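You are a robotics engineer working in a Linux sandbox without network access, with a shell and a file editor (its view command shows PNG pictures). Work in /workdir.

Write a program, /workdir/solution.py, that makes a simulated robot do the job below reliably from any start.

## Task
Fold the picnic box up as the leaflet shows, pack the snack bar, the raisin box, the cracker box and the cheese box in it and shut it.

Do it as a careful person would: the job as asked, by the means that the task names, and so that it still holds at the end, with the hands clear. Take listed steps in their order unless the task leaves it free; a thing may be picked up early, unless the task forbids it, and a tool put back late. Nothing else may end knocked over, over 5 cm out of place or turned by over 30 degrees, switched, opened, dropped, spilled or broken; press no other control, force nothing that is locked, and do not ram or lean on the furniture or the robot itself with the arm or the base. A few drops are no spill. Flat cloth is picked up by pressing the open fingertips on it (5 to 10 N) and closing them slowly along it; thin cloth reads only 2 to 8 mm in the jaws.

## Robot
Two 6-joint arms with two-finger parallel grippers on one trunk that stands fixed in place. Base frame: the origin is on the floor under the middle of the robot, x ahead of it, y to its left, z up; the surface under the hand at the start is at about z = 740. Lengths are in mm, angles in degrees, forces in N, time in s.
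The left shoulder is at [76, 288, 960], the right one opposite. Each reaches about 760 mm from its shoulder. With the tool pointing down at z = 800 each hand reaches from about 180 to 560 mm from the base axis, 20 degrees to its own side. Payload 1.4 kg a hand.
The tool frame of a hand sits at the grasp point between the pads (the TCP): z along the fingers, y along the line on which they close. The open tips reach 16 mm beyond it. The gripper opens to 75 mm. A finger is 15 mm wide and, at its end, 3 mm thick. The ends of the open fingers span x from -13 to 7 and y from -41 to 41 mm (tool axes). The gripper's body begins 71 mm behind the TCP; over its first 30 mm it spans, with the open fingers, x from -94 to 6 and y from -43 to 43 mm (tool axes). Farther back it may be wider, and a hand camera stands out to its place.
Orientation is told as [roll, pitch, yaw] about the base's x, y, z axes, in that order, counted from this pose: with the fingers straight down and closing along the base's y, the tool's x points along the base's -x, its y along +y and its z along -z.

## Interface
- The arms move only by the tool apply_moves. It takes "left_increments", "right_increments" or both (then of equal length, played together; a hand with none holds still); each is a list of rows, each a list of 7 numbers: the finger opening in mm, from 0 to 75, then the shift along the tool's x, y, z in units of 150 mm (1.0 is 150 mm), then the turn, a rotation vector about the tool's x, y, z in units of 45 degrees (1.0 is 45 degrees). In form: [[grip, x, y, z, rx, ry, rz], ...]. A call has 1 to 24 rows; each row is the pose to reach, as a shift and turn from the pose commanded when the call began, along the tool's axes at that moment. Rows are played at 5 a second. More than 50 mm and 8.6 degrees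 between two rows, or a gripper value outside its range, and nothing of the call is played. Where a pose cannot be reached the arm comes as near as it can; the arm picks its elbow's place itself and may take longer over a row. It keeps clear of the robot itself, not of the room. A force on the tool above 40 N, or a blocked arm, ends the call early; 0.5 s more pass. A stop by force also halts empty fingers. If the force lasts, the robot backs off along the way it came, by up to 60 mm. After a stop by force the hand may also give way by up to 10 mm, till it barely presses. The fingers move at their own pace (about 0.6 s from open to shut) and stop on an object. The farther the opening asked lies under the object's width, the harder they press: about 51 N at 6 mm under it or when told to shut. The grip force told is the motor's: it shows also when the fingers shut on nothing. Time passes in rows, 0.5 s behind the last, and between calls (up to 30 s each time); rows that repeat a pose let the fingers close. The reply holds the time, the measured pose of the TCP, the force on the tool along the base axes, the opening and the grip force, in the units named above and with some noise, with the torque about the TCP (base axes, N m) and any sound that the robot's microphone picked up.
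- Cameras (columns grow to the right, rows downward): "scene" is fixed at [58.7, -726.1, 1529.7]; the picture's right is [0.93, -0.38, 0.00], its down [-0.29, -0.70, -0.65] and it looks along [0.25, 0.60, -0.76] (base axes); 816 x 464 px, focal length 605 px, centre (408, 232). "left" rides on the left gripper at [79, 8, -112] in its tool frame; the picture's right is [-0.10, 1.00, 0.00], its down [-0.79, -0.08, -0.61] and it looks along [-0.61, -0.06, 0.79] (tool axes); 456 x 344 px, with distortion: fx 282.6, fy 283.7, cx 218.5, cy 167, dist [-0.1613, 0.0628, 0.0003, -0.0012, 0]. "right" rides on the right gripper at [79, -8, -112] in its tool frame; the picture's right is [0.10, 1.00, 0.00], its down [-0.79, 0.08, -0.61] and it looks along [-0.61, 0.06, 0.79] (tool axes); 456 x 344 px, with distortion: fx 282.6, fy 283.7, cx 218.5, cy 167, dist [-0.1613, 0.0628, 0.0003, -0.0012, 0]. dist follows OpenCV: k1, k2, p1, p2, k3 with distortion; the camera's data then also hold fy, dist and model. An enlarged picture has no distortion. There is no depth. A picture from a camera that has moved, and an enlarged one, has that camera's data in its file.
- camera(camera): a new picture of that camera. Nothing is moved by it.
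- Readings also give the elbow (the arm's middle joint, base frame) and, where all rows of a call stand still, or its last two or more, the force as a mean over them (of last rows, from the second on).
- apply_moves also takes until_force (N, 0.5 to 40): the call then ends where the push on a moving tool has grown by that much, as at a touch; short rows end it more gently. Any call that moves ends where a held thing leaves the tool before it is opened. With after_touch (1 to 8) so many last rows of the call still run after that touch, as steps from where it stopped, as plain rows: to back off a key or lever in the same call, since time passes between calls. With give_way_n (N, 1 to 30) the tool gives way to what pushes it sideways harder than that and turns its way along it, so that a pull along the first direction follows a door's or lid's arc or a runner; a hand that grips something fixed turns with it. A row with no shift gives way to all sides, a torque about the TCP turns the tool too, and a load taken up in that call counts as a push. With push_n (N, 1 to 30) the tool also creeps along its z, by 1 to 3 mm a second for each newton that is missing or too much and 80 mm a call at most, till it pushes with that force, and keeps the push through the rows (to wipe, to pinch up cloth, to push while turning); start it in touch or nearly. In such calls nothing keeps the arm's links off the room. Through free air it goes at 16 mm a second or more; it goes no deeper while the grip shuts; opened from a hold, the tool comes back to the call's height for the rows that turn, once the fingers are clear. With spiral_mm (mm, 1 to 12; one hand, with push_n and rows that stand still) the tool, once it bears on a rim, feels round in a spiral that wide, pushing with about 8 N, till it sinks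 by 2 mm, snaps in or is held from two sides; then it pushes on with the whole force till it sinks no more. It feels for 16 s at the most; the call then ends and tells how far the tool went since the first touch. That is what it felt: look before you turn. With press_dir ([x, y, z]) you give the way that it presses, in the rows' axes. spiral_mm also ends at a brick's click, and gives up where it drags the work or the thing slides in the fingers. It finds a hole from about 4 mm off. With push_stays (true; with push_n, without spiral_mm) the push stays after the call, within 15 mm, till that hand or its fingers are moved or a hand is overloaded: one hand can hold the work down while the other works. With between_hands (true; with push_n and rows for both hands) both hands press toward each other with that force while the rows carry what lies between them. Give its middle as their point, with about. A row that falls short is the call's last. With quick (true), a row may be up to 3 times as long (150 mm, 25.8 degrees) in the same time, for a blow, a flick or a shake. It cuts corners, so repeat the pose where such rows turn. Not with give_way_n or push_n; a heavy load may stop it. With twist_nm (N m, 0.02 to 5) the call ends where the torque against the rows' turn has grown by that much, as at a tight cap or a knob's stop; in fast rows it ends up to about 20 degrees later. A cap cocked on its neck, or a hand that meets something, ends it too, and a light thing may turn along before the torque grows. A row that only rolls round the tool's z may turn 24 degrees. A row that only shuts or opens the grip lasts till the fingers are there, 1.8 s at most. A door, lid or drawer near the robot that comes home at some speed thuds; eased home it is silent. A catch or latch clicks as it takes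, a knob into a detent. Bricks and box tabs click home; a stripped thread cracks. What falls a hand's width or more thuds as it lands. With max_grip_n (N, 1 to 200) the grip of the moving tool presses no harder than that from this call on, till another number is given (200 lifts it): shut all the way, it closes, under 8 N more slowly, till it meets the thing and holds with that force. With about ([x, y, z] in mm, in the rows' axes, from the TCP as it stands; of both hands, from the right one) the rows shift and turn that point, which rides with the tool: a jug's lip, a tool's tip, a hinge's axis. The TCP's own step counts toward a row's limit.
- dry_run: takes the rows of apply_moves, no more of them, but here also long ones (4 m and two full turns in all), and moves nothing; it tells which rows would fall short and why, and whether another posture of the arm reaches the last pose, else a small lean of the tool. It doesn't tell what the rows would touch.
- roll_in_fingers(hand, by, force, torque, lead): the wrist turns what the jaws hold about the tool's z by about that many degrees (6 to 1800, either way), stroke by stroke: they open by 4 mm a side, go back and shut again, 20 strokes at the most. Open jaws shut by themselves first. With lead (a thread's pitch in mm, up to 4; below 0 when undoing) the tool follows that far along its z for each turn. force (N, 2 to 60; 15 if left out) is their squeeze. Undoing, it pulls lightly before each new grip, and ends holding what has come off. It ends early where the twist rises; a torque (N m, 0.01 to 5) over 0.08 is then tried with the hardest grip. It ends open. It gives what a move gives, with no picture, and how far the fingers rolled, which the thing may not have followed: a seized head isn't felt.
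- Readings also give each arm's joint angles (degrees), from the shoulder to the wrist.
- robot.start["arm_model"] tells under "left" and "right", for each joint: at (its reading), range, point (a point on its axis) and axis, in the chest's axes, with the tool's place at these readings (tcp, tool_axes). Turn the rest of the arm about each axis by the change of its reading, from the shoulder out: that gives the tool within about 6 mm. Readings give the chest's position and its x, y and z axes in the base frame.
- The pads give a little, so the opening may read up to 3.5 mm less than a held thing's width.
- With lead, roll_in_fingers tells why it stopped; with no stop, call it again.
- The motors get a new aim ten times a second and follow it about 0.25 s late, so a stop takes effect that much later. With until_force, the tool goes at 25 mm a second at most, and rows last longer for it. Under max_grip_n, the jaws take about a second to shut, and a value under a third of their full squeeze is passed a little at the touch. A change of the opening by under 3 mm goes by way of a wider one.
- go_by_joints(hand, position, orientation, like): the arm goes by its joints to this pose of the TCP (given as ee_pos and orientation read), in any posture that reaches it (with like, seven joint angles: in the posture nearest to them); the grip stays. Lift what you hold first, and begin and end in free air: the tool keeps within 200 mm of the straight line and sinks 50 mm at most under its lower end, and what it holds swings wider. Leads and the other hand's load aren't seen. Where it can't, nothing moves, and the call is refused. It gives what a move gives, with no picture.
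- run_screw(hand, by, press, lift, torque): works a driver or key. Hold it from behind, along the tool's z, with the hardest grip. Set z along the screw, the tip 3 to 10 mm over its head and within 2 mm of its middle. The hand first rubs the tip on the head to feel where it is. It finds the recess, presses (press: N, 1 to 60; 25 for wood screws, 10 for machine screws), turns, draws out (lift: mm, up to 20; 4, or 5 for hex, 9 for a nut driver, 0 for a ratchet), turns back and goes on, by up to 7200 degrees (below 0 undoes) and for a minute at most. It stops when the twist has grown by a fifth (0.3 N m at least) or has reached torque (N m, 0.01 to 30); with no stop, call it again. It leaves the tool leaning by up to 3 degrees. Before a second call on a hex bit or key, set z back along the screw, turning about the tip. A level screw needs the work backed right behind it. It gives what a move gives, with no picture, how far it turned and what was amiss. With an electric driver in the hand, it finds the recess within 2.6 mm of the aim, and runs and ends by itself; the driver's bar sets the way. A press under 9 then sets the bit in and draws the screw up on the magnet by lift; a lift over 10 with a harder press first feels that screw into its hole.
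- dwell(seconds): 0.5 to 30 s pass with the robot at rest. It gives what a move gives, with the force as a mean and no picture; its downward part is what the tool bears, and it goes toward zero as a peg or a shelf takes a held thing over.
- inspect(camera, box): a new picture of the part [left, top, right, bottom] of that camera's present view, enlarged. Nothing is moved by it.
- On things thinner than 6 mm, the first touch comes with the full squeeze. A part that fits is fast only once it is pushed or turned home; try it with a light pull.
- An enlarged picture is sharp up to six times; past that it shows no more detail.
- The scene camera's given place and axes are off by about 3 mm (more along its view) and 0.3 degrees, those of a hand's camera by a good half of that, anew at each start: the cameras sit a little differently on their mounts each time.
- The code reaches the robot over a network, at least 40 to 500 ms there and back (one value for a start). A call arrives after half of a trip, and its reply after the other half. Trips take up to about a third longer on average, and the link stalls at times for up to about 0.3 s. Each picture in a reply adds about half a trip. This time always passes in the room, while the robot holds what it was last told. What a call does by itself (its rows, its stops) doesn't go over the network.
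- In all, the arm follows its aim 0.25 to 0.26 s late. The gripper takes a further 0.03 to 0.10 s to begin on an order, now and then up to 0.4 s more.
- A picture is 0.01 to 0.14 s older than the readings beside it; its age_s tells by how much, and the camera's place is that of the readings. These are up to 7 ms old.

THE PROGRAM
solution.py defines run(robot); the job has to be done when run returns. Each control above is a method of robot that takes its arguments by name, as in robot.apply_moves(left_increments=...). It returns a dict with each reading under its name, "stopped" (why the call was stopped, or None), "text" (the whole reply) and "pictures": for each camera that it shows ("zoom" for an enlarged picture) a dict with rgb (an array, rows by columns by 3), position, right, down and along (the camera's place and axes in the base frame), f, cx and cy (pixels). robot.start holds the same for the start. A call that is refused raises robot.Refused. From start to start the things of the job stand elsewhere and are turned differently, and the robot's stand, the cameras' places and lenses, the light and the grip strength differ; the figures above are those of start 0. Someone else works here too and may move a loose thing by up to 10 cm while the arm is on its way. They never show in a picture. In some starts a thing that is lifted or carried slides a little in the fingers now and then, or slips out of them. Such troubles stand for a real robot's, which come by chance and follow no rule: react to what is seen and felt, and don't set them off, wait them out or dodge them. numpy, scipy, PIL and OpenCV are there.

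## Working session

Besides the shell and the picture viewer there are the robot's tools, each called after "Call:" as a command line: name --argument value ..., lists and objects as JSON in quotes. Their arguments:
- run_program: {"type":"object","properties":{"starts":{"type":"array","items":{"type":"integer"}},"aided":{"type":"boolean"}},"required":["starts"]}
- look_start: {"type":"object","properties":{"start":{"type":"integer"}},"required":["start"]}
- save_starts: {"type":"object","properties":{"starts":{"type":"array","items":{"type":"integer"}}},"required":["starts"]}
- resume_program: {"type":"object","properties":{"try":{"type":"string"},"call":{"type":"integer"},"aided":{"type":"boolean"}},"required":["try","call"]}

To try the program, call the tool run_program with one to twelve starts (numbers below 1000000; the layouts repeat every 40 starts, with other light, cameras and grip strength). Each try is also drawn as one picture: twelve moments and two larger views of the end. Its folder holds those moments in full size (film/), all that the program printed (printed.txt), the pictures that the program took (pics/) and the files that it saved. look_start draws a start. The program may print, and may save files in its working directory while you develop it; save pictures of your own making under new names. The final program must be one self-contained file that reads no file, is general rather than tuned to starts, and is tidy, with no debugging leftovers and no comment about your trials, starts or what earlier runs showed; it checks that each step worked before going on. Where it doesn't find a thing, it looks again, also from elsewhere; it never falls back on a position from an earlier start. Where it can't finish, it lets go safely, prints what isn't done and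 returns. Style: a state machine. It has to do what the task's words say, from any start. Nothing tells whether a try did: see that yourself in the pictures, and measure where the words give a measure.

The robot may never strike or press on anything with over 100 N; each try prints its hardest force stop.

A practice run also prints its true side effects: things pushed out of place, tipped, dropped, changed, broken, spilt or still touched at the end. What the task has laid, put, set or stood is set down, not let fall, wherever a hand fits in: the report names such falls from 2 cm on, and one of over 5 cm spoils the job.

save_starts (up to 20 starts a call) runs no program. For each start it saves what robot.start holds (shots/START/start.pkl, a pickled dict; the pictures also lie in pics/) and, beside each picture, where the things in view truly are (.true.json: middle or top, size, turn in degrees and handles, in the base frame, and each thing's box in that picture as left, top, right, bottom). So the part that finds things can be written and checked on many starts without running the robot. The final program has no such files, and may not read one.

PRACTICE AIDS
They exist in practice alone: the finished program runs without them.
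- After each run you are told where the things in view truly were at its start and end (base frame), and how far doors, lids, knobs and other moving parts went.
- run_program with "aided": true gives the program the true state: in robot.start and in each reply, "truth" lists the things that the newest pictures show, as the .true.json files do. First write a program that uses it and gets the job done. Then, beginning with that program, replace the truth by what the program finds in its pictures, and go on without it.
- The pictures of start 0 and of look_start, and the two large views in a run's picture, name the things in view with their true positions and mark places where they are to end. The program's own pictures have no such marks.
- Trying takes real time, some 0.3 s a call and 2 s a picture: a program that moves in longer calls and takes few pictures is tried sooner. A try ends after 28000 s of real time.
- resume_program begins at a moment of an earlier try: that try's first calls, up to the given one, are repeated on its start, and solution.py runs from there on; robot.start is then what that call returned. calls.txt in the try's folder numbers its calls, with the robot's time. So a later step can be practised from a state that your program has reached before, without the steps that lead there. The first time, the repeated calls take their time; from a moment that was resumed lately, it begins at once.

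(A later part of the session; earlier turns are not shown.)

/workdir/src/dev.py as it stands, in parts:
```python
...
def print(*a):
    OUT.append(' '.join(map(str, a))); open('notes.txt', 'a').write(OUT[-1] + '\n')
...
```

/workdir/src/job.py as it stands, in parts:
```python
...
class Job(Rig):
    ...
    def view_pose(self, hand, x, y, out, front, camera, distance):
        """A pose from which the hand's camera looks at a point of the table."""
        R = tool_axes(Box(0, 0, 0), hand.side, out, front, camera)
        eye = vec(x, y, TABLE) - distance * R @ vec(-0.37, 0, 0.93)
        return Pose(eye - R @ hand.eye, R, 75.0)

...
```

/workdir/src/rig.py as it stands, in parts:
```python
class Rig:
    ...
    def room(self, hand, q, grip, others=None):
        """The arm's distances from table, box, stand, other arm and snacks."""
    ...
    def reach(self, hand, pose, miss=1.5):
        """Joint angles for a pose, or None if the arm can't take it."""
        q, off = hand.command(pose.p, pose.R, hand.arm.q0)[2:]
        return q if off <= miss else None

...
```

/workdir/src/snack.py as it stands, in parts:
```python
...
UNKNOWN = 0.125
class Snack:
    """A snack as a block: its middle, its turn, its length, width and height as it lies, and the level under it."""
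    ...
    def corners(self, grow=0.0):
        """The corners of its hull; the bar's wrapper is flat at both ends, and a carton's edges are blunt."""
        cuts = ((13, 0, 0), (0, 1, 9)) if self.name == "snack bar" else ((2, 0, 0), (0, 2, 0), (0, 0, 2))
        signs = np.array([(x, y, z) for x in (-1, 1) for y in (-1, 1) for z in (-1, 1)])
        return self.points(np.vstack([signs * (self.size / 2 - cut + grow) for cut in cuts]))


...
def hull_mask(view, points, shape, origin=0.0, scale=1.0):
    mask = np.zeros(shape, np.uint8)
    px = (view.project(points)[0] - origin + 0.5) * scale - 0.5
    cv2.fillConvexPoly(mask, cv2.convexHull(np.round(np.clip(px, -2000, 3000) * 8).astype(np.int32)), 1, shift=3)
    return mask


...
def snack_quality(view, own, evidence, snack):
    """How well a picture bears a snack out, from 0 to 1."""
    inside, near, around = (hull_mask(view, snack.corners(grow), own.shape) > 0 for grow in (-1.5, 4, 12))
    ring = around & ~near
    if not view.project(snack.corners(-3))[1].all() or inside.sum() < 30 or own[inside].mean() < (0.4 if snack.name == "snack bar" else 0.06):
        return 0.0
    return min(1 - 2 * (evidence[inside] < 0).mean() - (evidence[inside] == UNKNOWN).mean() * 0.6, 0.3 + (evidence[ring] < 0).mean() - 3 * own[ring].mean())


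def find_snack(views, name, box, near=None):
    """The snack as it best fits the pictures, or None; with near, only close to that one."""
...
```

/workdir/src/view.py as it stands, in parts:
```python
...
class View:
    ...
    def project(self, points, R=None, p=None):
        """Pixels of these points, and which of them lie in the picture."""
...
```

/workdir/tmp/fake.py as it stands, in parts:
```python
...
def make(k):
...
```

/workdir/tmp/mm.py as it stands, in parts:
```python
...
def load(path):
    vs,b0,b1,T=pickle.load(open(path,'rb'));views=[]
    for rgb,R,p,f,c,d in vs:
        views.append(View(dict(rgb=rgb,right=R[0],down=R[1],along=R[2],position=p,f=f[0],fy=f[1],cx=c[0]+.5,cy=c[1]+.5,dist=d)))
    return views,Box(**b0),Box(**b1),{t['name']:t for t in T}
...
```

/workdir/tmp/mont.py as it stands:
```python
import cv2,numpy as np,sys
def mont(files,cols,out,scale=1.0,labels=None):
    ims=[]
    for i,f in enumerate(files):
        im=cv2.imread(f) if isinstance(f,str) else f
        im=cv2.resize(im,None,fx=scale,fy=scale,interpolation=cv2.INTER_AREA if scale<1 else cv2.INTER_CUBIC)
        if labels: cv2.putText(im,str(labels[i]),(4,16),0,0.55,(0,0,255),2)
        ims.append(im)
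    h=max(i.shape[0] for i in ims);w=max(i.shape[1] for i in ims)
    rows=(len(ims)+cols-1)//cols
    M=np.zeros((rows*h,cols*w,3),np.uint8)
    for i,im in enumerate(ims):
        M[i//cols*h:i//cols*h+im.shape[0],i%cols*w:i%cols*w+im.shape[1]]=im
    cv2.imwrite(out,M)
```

```bash
cd /workdir; sed -n 390,780p src/job.py
```

```text
            stop = np.r_[stop, last[len(stop):]]
            for row in np.linspace(last, stop, int(abs(stop[0] - last[0]) / 9) + 2)[1:]:
                box = Box(*row[3:], self.box.folds)
                path.append(pushing(self.twist_pose(hand, end, *row[:3], box), push * box.way(-end * sin(row[0]), 0, cos(row[0]))))
            last = stop
        wall = "back" if end > 0 else "front"
        box.folds.update({wall: last[0], "%s %s ear" % (hand.name, wall): last[1]})
        self.box, self.twisted = box, last[:3]
        self.move({hand: path}, 12, 5)
        self.note("twist", last[0], self.reading[hand.name + "_opening"], self.reading[hand.name + "_wrist_torque"])

    def thumb_pose(self, hand, angle, clear=0.0, force=0.0):
        """The shut fingers on the outside of the back wall, which is folded far over."""
        radial, normal = self.box.way(cos(angle), 0, sin(angle)), self.box.way(sin(angle), 0, -cos(angle))
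        point = self.box.at(66.5, hand.side * 50, BOARD / 2) + 50 * radial + (4 + clear) * normal
        return pushing(tip_at(point, tool_axes(self.box, hand.side, 25, 0, 90)), -force * unit(normal + EZ))

    def leave_ear(self, hand):
        pose = hand.pose()._replace(grip=30)
        self.set_grip(hand, 30)
        self.move({hand: [shifted(pose, -45 * pose.R[:, 2]), shifted(pose, -45 * pose.R[:, 2] + 30 * EZ)]})
        self.note("left")

    def raise_back(self):
        self.pry_up(self.worker, 1, (0, 30, 60, 20, 0))
        return "crease_back"

    def crease_back(self):
        hand, holder, s = self.worker, self.other(self.worker), self.worker.side
        self.pinch_ear(hand, 1)
        self.twist(hand, 1, ((40, 46, 0), (62, 30, 0)), push=3)
        self.let_go(holder)
        self.travel({holder: self.rest_pose(holder)})
        self.twist(hand, 1, ((84, 5, 13, 362, -47 * s, 17 * s), (96, -6, 13, 370, -50 * s, 16 * s), (120, -25, 0, 395, -62 * s, 20 * s),
                             (135, -32, 0, 410, -70 * s, 22 * s), (148, -38, 0)))
        self.travel({holder: self.thumb_pose(holder, 148, 22)})
        self.move({holder: [self.thumb_pose(holder, 148), self.thumb_pose(holder, 152, 0, 10)]}, 7)
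        self.note("thumb")
        self.move({holder: [self.thumb_pose(holder, 156, 0, 18)], hand: [self.twist_pose(hand, 1, 158, -42)]})
        self.wait(5)
        self.note("creased")
        self.move({holder: [self.thumb_pose(holder, 150), self.thumb_pose(holder, 148, 30)], hand: [self.twist_pose(hand, 1, 148, -38)] * 2}, 10)
        self.travel({holder: self.rest_pose(holder)})
        self.twist(hand, 1, ((110, -17, 2, 428, -25 * s, 22 * s), (90, -14, 6, 440, 0, 22 * s)))
        self.leave_ear(hand)
        self.worker = holder
        self.locate("back", hand.name + " back ear")
        return "raise_front"

    def raise_front(self):
        self.slide(435, 0, -20 * self.worker.side, ((0, 140, 0), (-25, 140, 0), (-25, 140, 12), (-40, 140, 20)), 26)
        self.pry_up(self.worker, -1, (12, 60, 0, 30, 14))
        return "crease_front"

    def crease_front(self):
        hand, holder = self.worker, self.other(self.worker)
        self.pinch_ear(hand, -1)
        self.twist(hand, -1, ((40, 36, 0), (90, -4, 0), (115, -17, 0), (130, -22, 0)), push=3)
        self.wait(4)
        self.twist(hand, -1, ((76, -6, 0),))
        self.let_go(holder)
        self.travel({holder: self.rest_pose(holder)})
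        self.twist(hand, -1, ((76, -6, 3, 415, 0, 0),))
        self.leave_ear(hand)
        self.locate("front", "back", hand.name + " front ear")
        self.front_rest = self.box.folds["front"]
        return "first_ears"

    def rim_pose(self, hand, angle, grip=0.0, lift=0.0, down=0.0):
        """The fingers astride the top of the front wall, with that wall at this angle."""
        radial, outward = self.box.way(-cos(angle), 0, sin(angle)), self.box.way(0, hand.side, 0)
        R = axes(-cos(28) * radial - sin(28) * outward, outward)
        return pushing(tip_at(self.box.at(-66.5, hand.side * 58, BOARD / 2 + lift) + 38 * radial, R, grip), -down * EZ)

    def take_rim(self, hand, beside):
        """Hold the box by its front wall, while the other hand goes to a pose beside it."""
        pose = self.rim_pose(hand, self.box.folds["front"], 36)
        self.travel({hand: shifted(pose, -48 * pose.R[:, 2]), self.other(hand): beside})
        self.true_up(hand)
        self.move({hand: [pose]}, 12)
        self.set_grip(hand, 0)
        felt = self.felt_pose(hand)
        self.rim_at = self.box.local(felt.p + 16 * felt.R[:, 2])[1]
        self.box.folds["front"] = max(84, self.box.folds["front"])
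        self.move({hand: [self.rim_pose(hand, self.box.folds["front"], down=10)]})
        self.note("rim", self.reading[hand.name + "_opening"])

    def follow_rim(self, hand):
        """Bring the box's pose up to date from the hand that holds its front wall."""
        felt, told = self.felt_pose(hand), self.rim_pose(hand, self.box.folds["front"])
        turn = felt.R[:, 1] * np.sign(felt.R[:, 1] @ self.box.way(1, 0, 0))
        box = Box(self.box.x, self.box.y, np.degrees(np.arctan2(turn[1], turn[0])), self.box.folds)
        grasp = self.box.local(told.p + 16 * told.R[:, 2])
        box.x, box.y = (felt.p + 16 * felt.R[:, 2] - box.way(grasp[0], self.rim_at, 0))[:2]
        self.note("follow", vec(box.x, box.y, box.yaw))
        self.box = box

    def leave_rim(self, hand):
        pose = self.rim_pose(hand, self.front_rest)
        self.box.folds["front"] = self.front_rest
        self.move({hand: [pose]})
        self.set_grip(hand, 30)
        self.move({hand: [shifted(pose, -48 * pose.R[:, 2])._replace(grip=30)]})

    def ear_pose(self, hand, end, angle, force=0.0, clear=0.0):
        """The shut fingers behind an ear of the upright back wall (end 1) or front wall (end -1), with that ear at this angle."""
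        lean = blend(angle, ((0, 55, 28, 88), (60, 50, 26, 84), (150, 47, 28, 75))) if end > 0 else blend(angle, ((0, 25, 0, 145), (40, 25, 3, 180), (90, 25, 12, 180)))
        R = tool_axes(self.box, hand.side, *lean)
        radial, along, normal = ear_axes(self.box, hand.side, end, self.box.folds["back" if end > 0 else "front"], angle)
        point = self.box.at(end * 66.5, hand.side * 105, BOARD / 2) + 36 * radial + 43 * along
        return pushing(tip_at(point - (bulge(R, normal, 13 if end > 0 else 19) + 1.5 + clear) * normal, R), force * normal)

    def fold_ears(self, hand):
        self.worker = hand
        for end, name in ((-1, " front ear"), (1, " back ear")):
            first = self.ear_pose(hand, end, 0, 0, 10)
            beside = shifted(first, self.box.way(0, hand.side * 50, 25))
            if end < 0:
                self.take_rim(self.other(hand), beside)
            else:
                self.travel({hand: beside})
            self.move({hand: [first, self.ear_pose(hand, end, 0)]}, 14)
            for part in np.array_split(np.arange(8, 145, 8), 2):
                self.move({hand: [self.ear_pose(hand, end, a, min(a / 8, 3)) for a in part]})
                self.note("ear", part[-1])
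            self.wait(3)
            self.note("creased")
            self.box.folds[hand.name + name] = 83
            last = self.ear_pose(hand, end, 70)
            self.move({hand: [self.ear_pose(hand, end, a) for a in (125, 105, 85, 70)] + [shifted(last, self.box.way(0, hand.side * 45, 35))]})
            self.note("ear in")

    def first_ears(self):
        self.fold_ears(self.hands[0])
        self.leave_rim(self.hands[1])
        return "second_ears"

    def second_ears(self):
        self.fold_ears(self.hands[1])
        return "first_side"

    def rise_pose(self, hand, angle, radius=None):
        """The shut fingers under a side wall that stands at this angle."""
        radius = radius or np.interp(angle, (20, 50), (116, 108))
        normal = self.box.way(0, -hand.side * sin(angle), cos(angle))
        point = self.box.at(-22, hand.side * (108.2 + radius * cos(angle)), BOARD / 2 + radius * sin(angle)) - 4.5 * normal
        return pushing(tip_at(point, tool_axes(self.box, hand.side, *blend(angle, ((20, 50, 0), (70, 45, 14))))), np.clip(angle / 10 - 1, 0, 2) * normal)

    def roll_pose(self, hand, angle):
        """One finger on the inner wall, which is rolled over by this angle, the other outside the outer wall.

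        It first presses close to the wall's top, so that the outer crease takes most of the fold and later drives the tabs in."""
        radius, top, lean, force = blend(angle, ((0, 42, 0, 45, 2.5), (30, 34, 27, 45, 4), (60, 24, 54, 45, 6), (90, 16, 82, 42, 9), (112, 16, 98, 36, 10),
                                                 (126, 31, 98, 22, 6), (140, 45, 98, 8, 3), (155, 52, 95, 2, 1), (166, 52, 82, 0, 0), (180, 52, 72, 0, 0)))
        way, normal = vec(-sin(angle), cos(angle)), vec(-cos(angle), -sin(angle))
        inner = vec(108.2 - 6.9 * sin(top), 64.6 + 6.9 * cos(top)) + radius * way - np.interp(angle, (0, 90), (4.5, 1.5)) * normal
        grip = (110.5 - inner[0]) / cos(lean) if angle >= 105 else np.interp(angle, (5, 40, 105), (0, 55, 33))
        pose = tip_at(self.box.at(-22, hand.side * inner[0], inner[1]), tool_axes(self.box, hand.side, lean, 17), grip, self.box.way(0, -hand.side, 0))
        return pushing(pose, force * self.box.way(0, hand.side * normal[0], normal[1]))

    def fold_side(self, hand):
        self.worker, holder = hand, self.other(hand)
        angle, lift = (84, 30) if hand.side < 0 else (88, 24)
        outside = self.rise_pose(hand, 4, 155)
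        self.travel({hand: shifted(outside, 25 * EZ)})
        self.measure([self.look(hand)])
        self.move({hand: [self.rise_pose(hand, 4, 150)], holder: [self.rim_pose(holder, angle, lift=lift)]}, 8)
        self.note("lifted")
        self.move({hand: [self.rise_pose(hand, 4.5, 120), self.rise_pose(hand, 12, 120)]}, 10)
        self.note("in")
        self.move({hand: [self.rise_pose(hand, a, 120) for a in (13, 14, 15)],
                   holder: [self.rim_pose(holder, angle, lift=6), self.rim_pose(holder, angle), self.rim_pose(holder, angle, down=10)]}, 6)
        self.note("under")
        self.follow_rim(holder)
        self.move({hand: [self.rise_pose(hand, 16)], holder: [self.rim_pose(holder, angle, down=10)]})
        self.move({hand: [self.rise_pose(hand, a) for a in np.arange(18, 55, 6)]})
        self.note("half")
        self.move({hand: [self.rise_pose(hand, a) for a in np.arange(60, 91, 6)]})
        self.follow_rim(holder)
        self.box.folds["front"] = 88
        self.move({hand: [self.rise_pose(hand, 90)], holder: [self.rim_pose(holder, 88, down=12)]})
        self.note("upright")
        return "roll_side"

    def seat_tabs(self, hand):
        """Squeeze the rolled wall shut, ease the grip so that its tabs sink into their slots, and press them home; True if they click."""
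        home, self.clicks = self.roll_pose(hand, 180)._replace(grip=0), 0
        self.move({hand: [pushing(self.roll_pose(hand, a), 3 * EZ)._replace(grip=0) for a in (162, 171, 180)] + [shifted(home, 3 * EZ)] * 4})
        felt = self.felt_pose(hand)
        middle = self.box.local(felt.p + felt.R @ vec(-1.5, 0, 16))[1]
        home = tip_at(self.box.at(-22, middle, 15), rot(self.box.way(hand.side, 0, 0), 1.5) @ felt.R)
        self.note("squeezed", middle, np.degrees(logm(felt.R @ self.roll_pose(hand, 180).R.T)))
        for opening in (8.5, 7.3, 9.2):
            self.tab(hand)
            self.move({hand: [pushing(shifted(home, (3 - 8 * k) * EZ), self.box.way(0, 1.5 * hand.side, -k * (78 - 8 * opening)))._replace(grip=opening)
                              for k in np.linspace(0, 1, 10)]})
            self.tab(hand)
            if self.clicks:
                break
            self.move({hand: [home._replace(grip=13), shifted(home, 4 * EZ)._replace(grip=13)] + [shifted(home, 3 * EZ)] * 4})
        top = tip_at(self.box.at(-17, middle - 3 * hand.side, 67), tool_axes(self.box, hand.side, 0, 17), 4)
        self.move({hand: [home._replace(grip=18), shifted(home, 66 * EZ)._replace(grip=18), shifted(top, 12 * EZ), shifted(top, 12 * EZ)]}, 16, 8)
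        self.true_up(hand)
        self.move({hand: [top, pushing(top, self.box.way(0, -hand.side, -24))]}, 5)
        self.note("pressed")
        self.tab(hand)
        self.move({hand: [top, shifted(top, 30 * EZ)]}, 14)
        return self.clicks > 0

    def roll_side(self):
        hand, holder = self.worker, self.other(self.worker)
        self.move({hand: [self.roll_pose(hand, a) for a in range(6, 115, 6)]})
        self.wait(2)
        self.note("held")
        self.move({hand: [self.roll_pose(hand, a) for a in range(120, 157, 6)]})
        self.tab(hand)
        if not self.seat_tabs(hand):
            raise Trouble("the tabs do not click")
        self.box.folds.update({hand.name + name: 90 for name in (" outer", " top", " inner", " front ear", " back ear")})
        self.note("rolled")
        self.follow_rim(holder)
        self.front_rest = 88
        self.leave_rim(holder)
        self.box.folds["back"] = 86
        return "second_side" if hand.side < 0 else "check_box"

    def first_side(self):
        return self.fold_side(self.hands[1])

    def second_side(self):
        self.take_rim(self.hands[1], shifted(self.rise_pose(self.hands[0], 4, 155), 25 * EZ))
        return self.fold_side(self.hands[0])

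    def check_box(self):
        self.locate("back", "lid")
        return "pack"

    # ---- the lid

    def tuck_pose(self, hand, lid, tuck, grip=0.0, down=0.0):
        """The fingers astride the end of the tuck flap, with the lid and the flap at these angles."""
        point, R = self.box.folded({"lid": lid, "tuck": tuck}).on("tuck", 293, hand.side * 62)
        radial, outward = R[:, 0], hand.side * R[:, 1]
        return pushing(tip_at(point, axes(-cos(55) * radial - sin(55) * outward, outward), grip), -down * EZ)

    def wing_pose(self, hand, angle, clear=0.0):
        """One finger on the outside of a wing that is folded by this angle, the other behind the lid."""
        hinge, R = self.box.on("lid", 211, hand.side * 96.5)
        up, outward, inside = R[:, 0], hand.side * R[:, 1], R[:, 2]
        normal = cos(angle) * inside - sin(angle) * outward
        point = hinge + 42 * (cos(angle) * outward + sin(angle) * inside) - (1.5 + 3 * max(cos(angle), 0) + 2 * sin(angle) + clear) * normal
        grip = (point - hinge) @ inside + np.interp(angle, (90, 125), (6, 1.5)) if angle > 90 else 48
        pose = tip_at(point, axes(-cos(25) * outward - sin(25) * up, -up), grip, inside)
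        return pushing(pose, np.interp(angle, (0, 20, 100, 140), (0, 3, 3, 0)) * normal)

    def fold_wing(self, hand):
        self.worker, holder = hand, self.other(hand)
        folds = self.box.folds
        astride = self.tuck_pose(holder, folds.get("lid", 0), folds.get("tuck", 0), 64)
        first = self.wing_pose(hand, 0, 22)
        self.travel({holder: shifted(astride, -50 * astride.R[:, 2]), hand: shifted(first, -45 * first.R[:, 2])})
        self.move({holder: [astride]}, 14)
        self.set_grip(holder, 0)
        folds.update({"lid": 0, "tuck": 0})
        self.move({holder: [self.tuck_pose(holder, 0, 0, down=6)], hand: [first]})
        self.note("tuck held", self.reading[holder.name + "_opening"])
        for part in np.array_split(np.arange(0, 161, 8), 2):
            self.move({hand: [self.wing_pose(hand, a) for a in part]})
            self.note("wing", part[-1], self.reading[hand.name + "_opening"])
        self.wait(3)
        self.note("creased")
        last = pushing(self.wing_pose(hand, 80), np.zeros(3))
        self.move({hand: [self.wing_pose(hand, a) for a in (140, 120, 100)] + [last, shifted(last, -45 * last.R[:, 2])]})
        folds[hand.name + " wing"] = 90
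        self.note("wing in")

    def leave_tuck(self, hand, tuck):
        pose = self.tuck_pose(hand, 0, tuck, 40)
        self.move({hand: [pose._replace(grip=0)]})
        self.set_grip(hand, 40)
        self.move({hand: [shifted(pose, -55 * pose.R[:, 2])]})
        self.box.folds["tuck"] = tuck
        self.note("left tuck")

    def first_wing(self):
        self.fold_wing(self.hands[1])
        self.leave_tuck(self.hands[0], 0)
        return "second_wing"

    def second_wing(self):
        hand, holder = self.hands
        self.fold_wing(hand)
        self.travel({hand: self.rest_pose(hand)})
        self.worker = holder
        self.move({holder: [self.tuck_pose(holder, -a / 25, a, down=5) for a in range(10, 91, 10)] + [self.tuck_pose(holder, -4, 95, down=5)]})
        self.wait(3)
        self.note("tuck creased")
        self.move({holder: [self.tuck_pose(holder, 0, a, down=3) for a in (80, 65)]})
        self.leave_tuck(holder, 52)
        return "shut_lid"

    def face_pose(self, hand, panel, radius, lid, tuck, force=0.0, clear=0.0, drag=0.0):
        """The shut fingers on the outside of a panel at this distance from its crease, with lid and tuck flap at these angles."""
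        hinge, way = PANELS[panel][1:3]
        point, face = self.box.folded({"lid": lid, "tuck": tuck}).on(panel, *(hinge + radius * way)[:2], 0)
        lean = {"back": (45, -14), "front": (30, 41), "lid": (30, 10), "tuck": blend(lid + tuck, ((50, 36, 0), (170, 26, 28)))}[panel]
        R = tool_axes(self.box, hand.side, *lean, 90)
        corners = np.array([(x, y, 0) for x in (5.5, -5.5) for y in (-2.5, 2.5)]) @ R.T
        pose = tip_at(point - corners[(corners @ face[:, 2]).argmax()] - clear * face[:, 2], R)
        return pushing(pose, force * face[:, 2] + drag * face[:, 0])

    def corner_axes(self, hand, lid, slope):
        """Tool axes for open fingers whose line falls by this slope from the lid toward its tuck flap, and the way they point."""
        inward, outward = self.box.way(sin(lid + slope - 90), 0, -cos(lid + slope - 90)), self.box.way(0, hand.side, 0)
        return axes(cos(26) * inward - sin(26) * outward, outward), inward

    def corner_pose(self, hand, lid, tuck, radius, force=0.0, drag=0.0, clear=0.0):
        """One finger on the tuck flap at this distance from its crease, the other over the lid."""
        point, face = self.box.folded({"lid": lid, "tuck": tuck}).on("tuck", 259 + radius, 0, 0)
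        R, inward = self.corner_axes(hand, lid, 53)
        return pushing(tip_at(point - (2.4 + clear) * inward, R, 46, self.box.way(-1, 0, 0)), force * face[:, 2] + drag * face[:, 0])

    def press_pose(self, hand, lid, slope, grip, force):
        """One finger on the lid, the other beyond its edge."""
        point, face = self.box.folded({"lid": lid}).on("lid", 224, 0, 0)
        R, inward = self.corner_axes(hand, lid, slope)
        return pushing(tip_at(point - 2.4 * inward, R, grip, self.box.way(1, 0, 0)), force * face[:, 2])

    def shut_lid(self):
        hand, stop = self.worker, self.other(self.worker)

        def on_tuck(*args):
            return self.face_pose(hand, "tuck", *args)

        self.travel({hand: on_tuck(18, 0, 51, 0, 25)})
        self.move({hand: [on_tuck(18, 0, 51), on_tuck(18, 5, 58, 4)]}, 8)
        for part in ((10, 20, 30, 40), (50, 56, 62)):
            self.move({hand: [on_tuck(18, a, 58, np.interp(a, (10, 50), (4, 2)), 0, np.interp(a, (30, 60), (0, 1))) for a in part]}, 12)
            self.note("lowering", part[-1])
        self.wait(2)
        self.move({hand: [on_tuck(18, 50, 55), on_tuck(18, 38, 53), on_tuck(25, 32, 51, 0, 15)]}, 14)
        self.box.folds.update({"lid": 35, "tuck": 51})
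        self.note("lowered")
        self.travel({stop: self.face_pose(stop, "back", 46, 0, 0, 0, 25), hand: self.face_pose(hand, "front", 52, 0, 0, 0, 14)})
        self.box.folds["back"] = 90
        self.move({stop: [self.face_pose(stop, "back", 46, 0, 0), self.face_pose(stop, "back", 46, 0, 0, 2)],
                   hand: [self.face_pose(hand, "front", 52, 0, 0, 0, 5), self.face_pose(hand, "front", 52, 0, 0, 4)]}, 5)
        self.note("felt")
        self.shift_box(self.tip_error(hand)[0])
        backed = self.box.local(self.felt_tip(stop))[0]
        above = self.corner_pose(hand, 35, 51, 40, clear=22)
        self.move({hand: [self.face_pose(hand, "front", 60, 0, 0, 0, 22), tip_at(self.box.at(-108, 0, 195), on_tuck(0, 90, 60).R), above]}, 25)
        self.true_up(hand)
        self.note("over")
        course = ((0, 35, 51, 40, 0, 0), (1, 47, 60, 40, 1.5, 0), (2, 54, 75, 38, 3.5, -0.6), (3, 56, 92, 37, 5, 0), (4, 58, 104, 38, 5, 1.5),
                  (5, 60, 110, 39, 5, 2), (6, 65, 110, 39, 5, 2.5), (7, 71, 104, 38, 4, 2.5))
        extra = np.zeros(3)
        for k in range(len(course)):
            path = [self.corner_pose(hand, *blend(max(0, k - part), course)) for part in (0.67, 0.33, 0)]
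            self.move({hand: [pushing(pose, pose.push + extra) for pose in path],
                       stop: [pushing(stop.pose(), self.box.way(-max(1.5, pose.push @ self.box.way(1, 0, 0)), 0, 0)) for pose in path]}, 10)
            self.shift_box(self.box.local(self.felt_tip(stop))[0] - backed)
            off = self.box.local(self.felt_tip(hand)) - self.box.local(tip_of(self.corner_pose(hand, *course[k][1:])))
            extra = np.clip(extra - self.box.way(*(off * vec(0.3, 0.1, 0.3))), -4, 4)
            self.note("tuck", k, off, extra, self.box.x)
        self.move({hand: [self.press_pose(hand, *row) for row in ((72, 40, 54, 3), (76, 15, 60, 4), (82, 3, 60, 5))], stop: [pushing(stop.pose(), np.zeros(3))] * 3}, 12)
        self.note("free")
        self.move({hand: [self.press_pose(hand, 92, -3, 60, 12)]}, 6)
        self.wait(6)
        self.note("shut")
        last = self.press_pose(hand, 90, -3, 60, 0)
        self.move({hand: [last, shifted(last, 10 * EZ), shifted(last, 110 * EZ)], stop: [self.face_pose(stop, "back", 46, 0, 0, 0, clear) for clear in (0, 5, 30)]}, 12)
        self.note("off")
        self.box.folds.update({"lid": 90, "tuck": 90})
        self.locate("lid")
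        self.note("end")
        return "done"

    def felt_tip(self, hand):
        return tip_of(self.felt_pose(hand))

    def tip_error(self, hand):
        """How far the fingers' end is from where it is told to be, in the box's axes."""
        return self.box.local(self.felt_tip(hand)) - self.box.local(tip_of(hand.pose()))

    def shift_box(self, u, v=0.0):
        self.box = Box(*self.box.at(u, v, 0)[:2], self.box.yaw, self.box.folds)
```

View /workdir/tmp/m1.png

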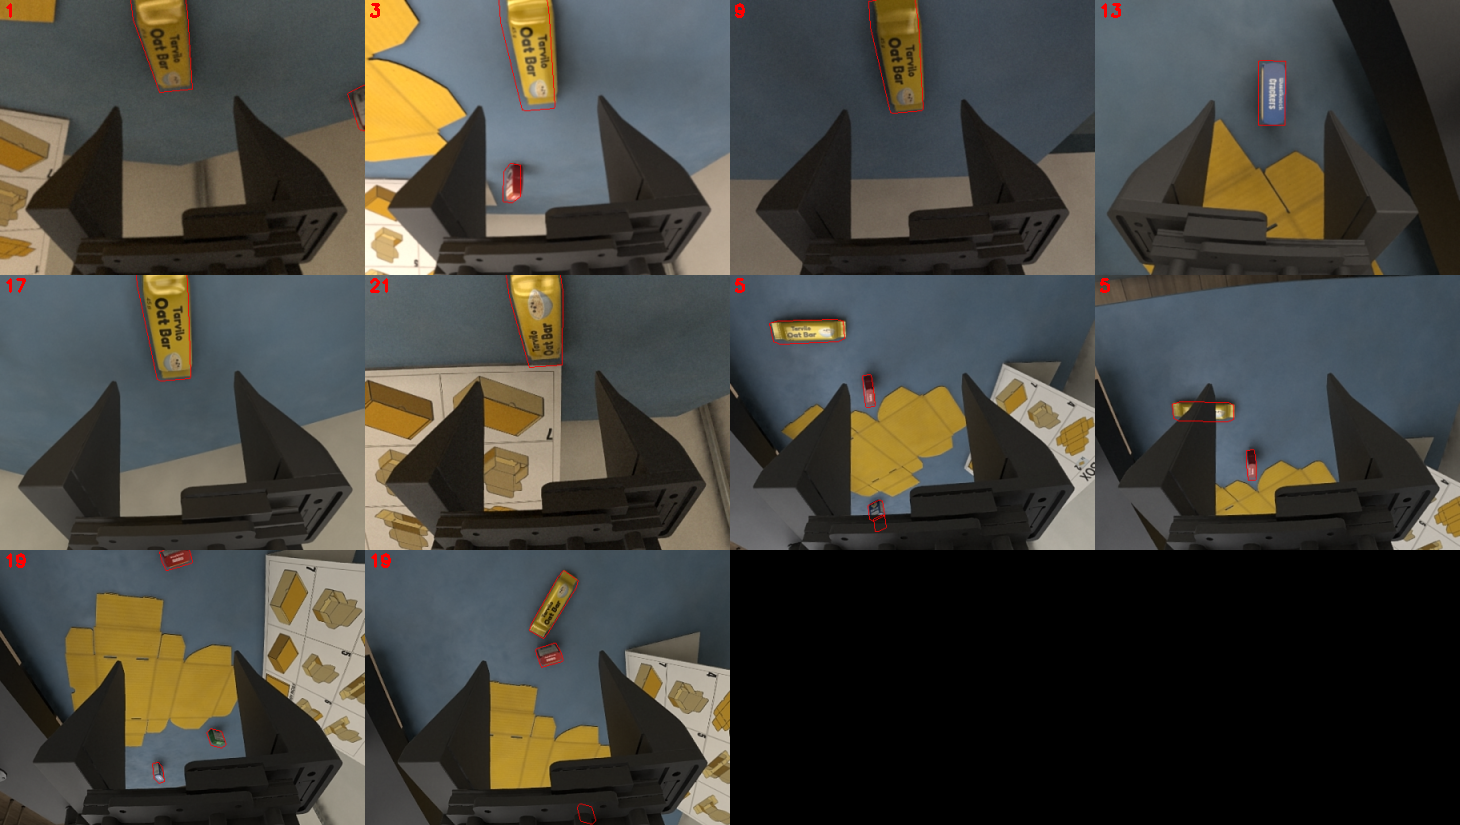

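```bash
cd /workdir; cat tmp/sv3.py tmp/mm.py tmp/fake.py; ls runs | tail -12; ls runs/065_start1
```

```text
exec(open('/workdir/tmp/mm.py').read())
ims=[];lab=[]
for k in(1,3,9,13,17,21,5,19):
    f=sorted(glob.glob(f'/workdir/runs/065_start{k}/s0*.pkl'))[-1];vs,B,_,T=load(f)
    for v in ([vs[0]] if len(vs)==1 else vs[0:4:2]):
        im=v.rgb[:,:,::-1].copy()
        for n in SNACKS:
            if n in T: s=Snack(n,*T[n]['centre'][:2],T[n]['yaw']);px,ok=v.project(s.corners());ok.any() and cv2.polylines(im,[cv2.convexHull(np.round(px).astype(np.int32))],1,(0,0,255))
        ims.append(im);lab.append(k)
mont(ims,4,'/workdir/tmp/m1.png',.8,lab)
"""offline re-measure: load(path) -> views, box before, box after, truth"""
import sys,os,pickle,json,time,glob
sys.path.insert(0,'/workdir/tmp')
from mont import mont
exec(''.join(open(f'/workdir/src/{n}.py').read() for n in('base','model','geo','view','hand','snack','rig','job') if os.path.exists(f'/workdir/src/{n}.py')))
exec(open('/workdir/src/dev.py').read().split('class Dev')[0])
def load(path):
    vs,b0,b1,T=pickle.load(open(path,'rb'));views=[]
    for rgb,R,p,f,c,d in vs:
        views.append(View(dict(rgb=rgb,right=R[0],down=R[1],along=R[2],position=p,f=f[0],fy=f[1],cx=c[0]+.5,cy=c[1]+.5,dist=d)))
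    return views,Box(**b0),Box(**b1),{t['name']:t for t in T}
def show(b): return (round(float(b.x),1),round(float(b.y),1),round(float(b.yaw),1),{short(k):round(float(v)) for k,v in b.folds.items()})
"""kinematic dry run: fake.py starts [first_state]"""
import sys,os,pickle,json,time
exec(''.join(open(f'/workdir/src/{n}.py').read() for n in('base','model','geo','view','hand','snack','rig','job') if os.path.exists(f'/workdir/src/{n}.py')))
VERBOSE=os.environ.get('V')
sys.path.insert(0,'/workdir/tmp');from s1 import truth
search_box=lambda v,b,*a:(b,0)
class FakeRobot:
    class Refused(Exception): pass
    def __init__(s,S): s.start=S; s.t=0; s.P={h:read_pose(S,h) for h in HANDS}; s.n=0; s.g={h:75. for h in HANDS}
    def reading(s):
        r={'stopped':None,'heard':'click'}
        for h in HANDS: r.update({h+'_ee_pos':s.P[h][0],h+'_orientation':Rot.from_matrix(s.P[h][1]@DOWN).as_euler('xyz',degrees=True),h+'_wrist_force':[0,0,0],h+'_wrist_torque':[0,0,0],h+'_opening':s.g[h],h+'_finger_force':0})
        return r
    def apply_moves(s,**k):
        for h in HANDS:
            rows=k.get(h+'_increments')
            if rows:
                p0,R0=s.P[h];a=(p0,R0);n=len(rows);assert n<=24
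                for r in rows:
                    b=(p0+R0@np.array(r[1:4])*150,R0@expm(np.radians(np.array(r[4:])*45)));assert np.linalg.norm(b[0]-a[0])<50 and np.degrees(np.linalg.norm(logm(a[1].T@b[1])))<8.6;a=b
                s.P[h]=a;s.g[h]=r[0]
        s.t+=n*.2+.8;s.n+=1;return s.reading()
    def dwell(s,seconds): s.t+=seconds+.3;return s.reading()
class Fake(Job):
    def look(s,h,true=True): s.pics+=1;return None
    def measure(s,*a,**k): pass
    def note(s,*a,**k):
        if os.environ.get('N'): print('      ',a[0],s.low.round(),round(s.miss,1),*sorted(s.hit));s.low=np.full(4,999.);s.miss=0;s.hit=set()
        if a[0] in('park','pack') and (a[2]<8 or VERBOSE): print('    ',a[0],a[1],round(a[2],1),*[np.round(x).astype(int) for x in a[3:]])
    def zoom(s,*a): pass
    def tab(s,*a): pass
    def find_snacks(s,names):
        global find_snack
        find_snack=lambda views,n,box,near=None: near.put(near.x,near.y,near.yaw) if near else None if os.environ.get('SCAN') and len(views)<11 else Snack(n,*s.T[n]['centre'][:2],s.T[n]['yaw'])
        super().find_snacks(names)
    def check_hold(s,*a): pass
    def tipshot(s,*a): pass
    def touch(s,h,p): s.move({h:[p]})
    def force(s,h): return -h.pose().push
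    def play(s,rows,**o):
        n=max(len(r) for r in rows.values())
        for i in range(0,n,2):
            st={h:(rows[h][min(i,len(rows[h])-1)] if h in rows else (h.q,h.grip)) for h in s.hands}
            for h in rows:
                q,g=st[h];ob=s.other(h).balls(*st[s.other(h)]);r=s.room(h,q,g,ob);b=h.balls(q,g)
                c=card_gaps(b,s.box);s.hit|={h.name[0]+':'+NAMES[j]+'%d'%(c[j]//3*3) for j in np.flatnonzero(c<0) if NAMES[j] in('lid','tuck','back','left wing','right wing')}
                s.low=np.minimum(s.low,[r[2],min(r[3]+30,gap(b[:17],ob),gap(b,ob[:17])),(b[:33,2]-b[:33,3]).min()-740,r[4] if h.load.size==0 else 99]);s.lim=np.minimum(s.lim,np.minimum(q-h.arm.lo,h.arm.hi-q))
        return super().play(rows,**o)
def make(k):
    S=pickle.load(open(f'/workdir/shots/{k}/start.pkl','rb'));T=truth(k)
    J=Fake(FakeRobot(S));b=T['picnic box'];J.box=Box(b['centre'][0],b['centre'][1],b['yaw']+90);J.pics=0;J.T=T
    for h in J.hands:
        def wrap(h=h,f=h.command):
            def c(p,R,q):
                o=f(p,R,q)
                if q is not h.arm.q0: J.miss=max(J.miss,o[3])
                return o
            h.command=c
        wrap()
    J.worker=J.hands[int(J.box.y<0)];J.low=np.full(4,999.);J.lim=np.full(6,999.);J.miss=0;J.hit=set()
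    return J
def go(J,state,last='done',show=True):
    while state not in(last,'done'):
        J.low=np.full(4,999.);J.lim=np.full(6,999.);J.miss=0;J.hit=set();t=J.robot.t;c=time.time()
        try: nxt=getattr(J,state)()
        except Trouble as e: nxt='done';print('  TROUBLE',state,e)
        bad=J.low[0]<42 or J.low[1]<55 or J.low[2]<6 or J.miss>6
        if show or bad: print(f'  {state:14s} t{J.robot.t-t:4.0f} cpu{time.time()-c:3.0f} stand/arm/table/leaf',J.low.round().astype(int),'lim',J.lim.round().astype(int),'miss',round(J.miss,1),'BAD' if bad else '',*sorted(J.hit))
        state=nxt
if __name__=='__main__':
    for k in eval(sys.argv[1]):
        J=make(k);print(k,round(J.box.x),round(J.box.y),round(J.box.yaw));go(J,sys.argv[2],sys.argv[3] if len(sys.argv)>3 else 'done',len(eval(sys.argv[1]))<4)
063_start36
064_start36
065_start1
065_start13
065_start17
065_start19
065_start2
065_start21
065_start24
065_start3
065_start5
065_start9
calls.txt
film
film.png
log.pkl
notes.txt
pics
printed.txt
s033.pkl
s035.pkl
s046.pkl
snap_calibrate_2.txt
snap_clear_table_33.txt
snap_clear_table_43.txt
snap_find_all_27.txt
snap_survey_0.txt
solution.py
```

```bash
cd /workdir; python3 - <<'E'
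import re
s=open('src/snack.py').read()
s=s.replace("""    if not view.project(snack.corners(-3))[1].all() or inside.sum() < 30""","""    if view.project(snack.corners(-3))[1].mean() < 0.5 or inside.sum() < 30""")
open('src/snack.py','w').write(s)
E
cat > tmp/sv4.py <<'E'
exec(open('/workdir/tmp/mm.py').read())
q0=snack_quality
def snack_quality(view, own, evidence, snack):
    inside, near, around = (hull_mask(view, snack.corners(grow), own.shape) > 0 for grow in (-1.5, 4, 12));ring = around & ~near
    q=q0(view,own,evidence,snack)
    if V and inside.any(): print('    ',round(snack.x),round(snack.y),snack.size,'own %.2f neg %.2f unk %.2f ringneg %.2f ringown %.2f q %.2f'%(own[inside].mean(),(evidence[inside]<0).mean(),(evidence[inside]==UNKNOWN).mean(),(evidence[ring]<0).mean(),own[ring].mean(),q))
    return q
V=1
for k,n in((1,'snack bar'),(3,'snack bar'),(9,'snack bar'),(13,'cracker box'),(17,'snack bar'),(21,'snack bar')):
    f=sorted(glob.glob(f'/workdir/runs/065_start{k}/s0*.pkl'))[-1];vs,B,_,T=load(f);t=T[n]
    s=find_snack(vs,n,B,Snack(n,*t['centre'][:2],t['yaw']))
    print(k,n,None if s is None else (round(s.x-t['centre'][0],1),round(s.y-t['centre'][1],1),round((s.yaw-t['yaw']+90)%180-90,1)))
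E
python3 tmp/sv4.py; head -12 runs/065_start2/notes.txt | cut -c1-200; head -12 runs/065_start21/notes.txt | cut -c1-200; tail -22 runs/065_start24/notes.txt | cut -c1-200
```

```text
== survey 0 t 0.0
== calibrate 2 t 3.2
== survey 0 t 0.0
== calibrate 2 t 2.6
27 calibrated 11 7.9 tip [-23, 166, 94] d [-1, 0, -1] a 0 F [3, -1, 0] H 0 | 375 -57 -32 
== find_all 27 t 24.5
30 scan 0 | 375 -57 -32 
33 scan 1 snac 644 126 (-0 -5 -0) chee 358 -412 (-2 -6 -5) crac 608 -370 (-3 -3 -3) rais 542 206 (-0 -2 -4) | 375 -57 -32 
== clear_table 33 t 30.8
33 park cheese box 18.6 (0, 20, np.float64(0.0)) [500.0, -460.0, 165.0] tip [-215, 481, 297] d [0, -1, 0] a 0 F [0, 0, 0] H -2 | 375 -57 -32 
35 close chee 355 -408 (-5 -2 0) | 375 -57 -32 
38 picked cheese box (0, 20, np.float64(0.0)) 19.6 tip [175, -306, 42] d [-1, 1, -1] a 0 F [2, 0, -2] H 0 | 375 -57 -32 
40 placed 19.6 tip [326, -271, 17] d [-1, 1, 1] a 0 F [-6, 2, 3] H 0 | 375 -57 -32 
== clear_table 42 t 48.9
49 placed 33.5 tip [310, 405, 4] d [-1, 0, 0] a 0 F [-3, 0, 3] H 0 | 321 -41 31 
== clear_table 51 t 73.6
51 park raisin box 18.6 (0, 20, np.float64(0.0)) [570.0, 460.0, 195.0] tip [311, 404, 59] d [-1, -1, -1] a 0 F [-5, -1, 0] H -1 | 321 -41 31 
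53 close rais 428 291 (-1 -7 -1) | 321 -41 31 
56 picked raisin box (0, 20, np.float64(0.0)) 18.6 tip [263, 230, 48] d [0, 1, -1] a 0 F [0, 0, -1] H -1 | 321 -41 31 
58 placed 18.6 tip [477, 306, 23] d [-1, 0, 0] a 0 F [-6, -1, 0] H 0 | 321 -41 31 
== clear_table 60 t 90.8
== square_up 60 t 90.8
63 pressed tip [44, 141, 4] d [-1, 1, 2] a 0 F [-1, 0, 23] H 17 | 321 -41 31 
64 slid tip [85, 133, 2] d [-6, 9, 0] a 3 F [-10, 0, 12] H 21 | 333 -34 24 
68 measure 318 est 333.1 -39.2 24.1 {} sd [0.3, 0.3, 0.1] mis 0.0 | 334 -34 24 
70 pressed tip [-2, 141, 4] d [-2, 1, 2] a 0 F [0, -1, 24] H 16 | 334 -34 24 
71 slid tip [5, 142, 2] d [-12, 4, 0] a 3 F [-11, -3, 18] H 21 | 334 -34 24 
75 measure 315 est 334.3 -38.9 23.5 {} sd [0.3, 0.3, 0.1] mis 0.0 | 335 -34 23 
77 pressed tip [-1, 141, 4] d [-1, 1, 2] a 0 F [0, 1, 21] H 18 | 335 -34 23 
78 slid tip [3, 143, 2] d [-11, 5, 0] a 3 F [-9, -3, 17] H 19 | 335 -34 23 
82 measure 313 est 334.9 -38.5 23.3 {} sd [0.3, 0.3, 0.1] mis 0.0 | 336 -33 23 
84 pressed tip [-1, 141, 4] d [-1, 1, 2] a 0 F [0, 0, 22] H 18 | 336 -33 23 
85 slid tip [3, 142, 2] d [-10, 5, 0] a 3 F [-10, -3, 18] H 20 | 336 -33 23 
89 measure 315 est 335.5 -38.0 23.0 {} sd [0.3, 0.3, 0.1] mis 0.0 | 336 -33 23 
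89 trouble tip [27, 178, 138] d [-2, 1, 0] a 0 F [-1, -1, -1] H 0 | 336 -33 23 
TROUBLE the box does not slide
```

```bash
cd /workdir; rm -f notes.txt; echo "del print" >> tmp/mm.py; python3 tmp/sv4.py; cat runs/065_start2/printed.txt | tail -8 | cut -c1-200; python3 tmp/s1.py 2>/dev/null | head -5 | cut -c1-220; cat tmp/s1.py | head -20
```

```text
     589 185 [125.  34.  21.] own 0.94 neg 0.00 unk 0.00 ringneg 1.00 ringown 0.00 q 0.99
1 snack bar (np.float64(-10.1), np.float64(-9.2), np.float64(0.0))
     488 262 [125.  34.  21.] own 0.90 neg 0.00 unk 0.01 ringneg 1.00 ringown 0.00 q 0.99
3 snack bar (np.float64(-13.4), np.float64(1.3), np.float64(0.0))
     389 458 [125.  34.  21.] own 0.93 neg 0.00 unk 0.01 ringneg 1.00 ringown 0.00 q 1.00
9 snack bar (np.float64(-2.2), np.float64(-5.5), np.float64(0.0))
     241 -362 [52. 22. 56.] own 0.25 neg 0.30 unk 0.01 ringneg 1.00 ringown 0.00 q 0.40
13 cracker box None
     428 250 [125.  34.  21.] own 0.92 neg 0.00 unk 0.00 ringneg 1.00 ringown 0.00 q 0.99
17 snack bar (np.float64(-4.5), np.float64(-4.1), np.float64(0.5))
     627 128 [125.  34.  21.] own 0.80 neg 0.00 unk 0.01 ringneg 0.83 ringown 0.00 q 0.99
21 snack bar (np.float64(-18.3), np.float64(-2.6), np.float64(-0.8))
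    self.travel(goals)
    ~~~~~~~~~~~^^^^^^^
  File "solution.py", line 909, in travel
    self.play(plans, **options)
    ~~~~~~~~~^^^^^^^^^^^^^^^^^^
  File "solution.py", line 771, in play
    count = max(len(r) for r in rows.values())
ValueError: max() iterable argument is empty
{'snack bar': {'name': 'snack bar', 'centre': [372.0, 305.0, 750.0], 'size': [125.0, 34.0, 21.0], 'yaw': 10.0, 'tilt': 0, 'foot_top_z': [740.0, 761.0], 'box': [349, 74, 375, 98]}, 'cheese box': {'name': 'cheese box', 'ce
 0 B 345  -52   2 | 372  305   10 r296 |        -          | 448 -316 -113 r373 | 322 -456  -31 r297
 1 B 413  -72   8 | 599  194   44 r531 | 457  222  170 r386 | 688 -383  108 r619 | 700 -243  167 r625
 2 B 272  -73  16 | 488  252  180 r413 | 289  212  -23 r226 | 453 -418   97 r398 | 639 -221  -39 r566
 3 B 419  -28  17 | 501  261   12 r425 | 751  246  -17 r676 | 728 -106   53 r676 | 333 -249  -10 r259
import json,glob,numpy as np
def truth(k):
    T={}
    for f in glob.glob(f'/workdir/shots/{k}/pics/*.true.json'):
        t=json.load(open(f));t=t.get('things',t) if isinstance(t,dict) else t
        for x in t: T.setdefault(x['name'],x)
    return T
if __name__=='__main__':
  print({k:v for k,v in truth(0).items() if k in('snack bar','cheese box')})
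  for k in range(40):
    T=truth(k);b=T['picnic box'];s='%2d B %3d %4d %3d'%(k,*b['centre'][:2],b['yaw']+90)
    for n in('snack bar','raisin box','cracker box','cheese box'):
        t=T.get(n);s+=' | %3d %4d %4d r%3d'%(*t['centre'][:2],t['yaw'],np.hypot(t['centre'][0]-76,abs(t['centre'][1])-288)) if t else ' |        -         '
    print(s)
```

```bash
cd /workdir; cat > tmp/c1.py <<'E'
exec(open('/workdir/tmp/fake.py').read().split("if __name__")[0])
for k in (2,0,21,1,13,24,5,9):
    J=make(k);out=[]
    for view in ((0, 90, 12, 0, 90, 330), (-60, 130, 20, 25, 110, 275), (10, 160, 5, 0, 140, 290),(110, 130, 20, 0, 180, 260), (70, 110, 42, 0, 180, 295), (150, 120, 15, 30, 170, 280)):
        o=[]
        for hand in J.hands:
            r='-'
            for away in (0,40,80,120,160):
                pose = J.view_pose(hand, J.box.x + view[0] + away, J.box.y + hand.side * view[1], *view[2:])
                q = J.reach(hand, pose, 8)
                if q is not None and (J.room(hand, q, 75)[[0, 2]] > (75, 50)).all(): r=away;break
            o.append(r)
        out.append(o)
    print(k,round(J.box.x),round(J.box.y),out)
E
python3 tmp/c1.py; grep -h calibrated runs/065*/notes.txt | cut -c1-30
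```

```text
2 272 -73 [[0, 0], [160, 160], [0, 0], [0, 0], [0, 0], [0, 0]]
0 345 -52 [[0, 0], [80, 80], [0, 0], [0, 0], [0, 0], [0, 0]]
21 375 -57 [[0, 0], [40, 40], [0, 0], [0, 0], [0, 0], [0, 0]]
1 413 -72 [[0, 0], [0, 0], [0, 0], [0, 0], [0, 0], [0, 0]]
13 344 -124 [[0, 0], [80, 80], [0, 0], [0, 0], [0, 0], [0, 0]]
24 321 -41 [[0, 0], [80, 80], [0, 0], [0, 0], [0, 0], [0, 0]]
5 338 -83 [[0, 0], [80, 80], [0, 0], [0, 0], [0, 0], [0, 0]]
9 432 76 [[0, 0], [0, 0], [0, 0], [0, 0], [0, 0], [0, 0]]
27 calibrated 13 2.6 tip [87, 
27 calibrated 13 1.8 tip [72, 
27 calibrated 13 1.6 tip [7, 1
27 calibrated 13 2.4 tip [38, 
27 calibrated 11 7.9 tip [-23,
27 calibrated 13 2.1 tip [132,
27 calibrated 13 2.4 tip [110,
27 calibrated 13 1.8 tip [120,
27 calibrated 13 1.4 tip [131,
```

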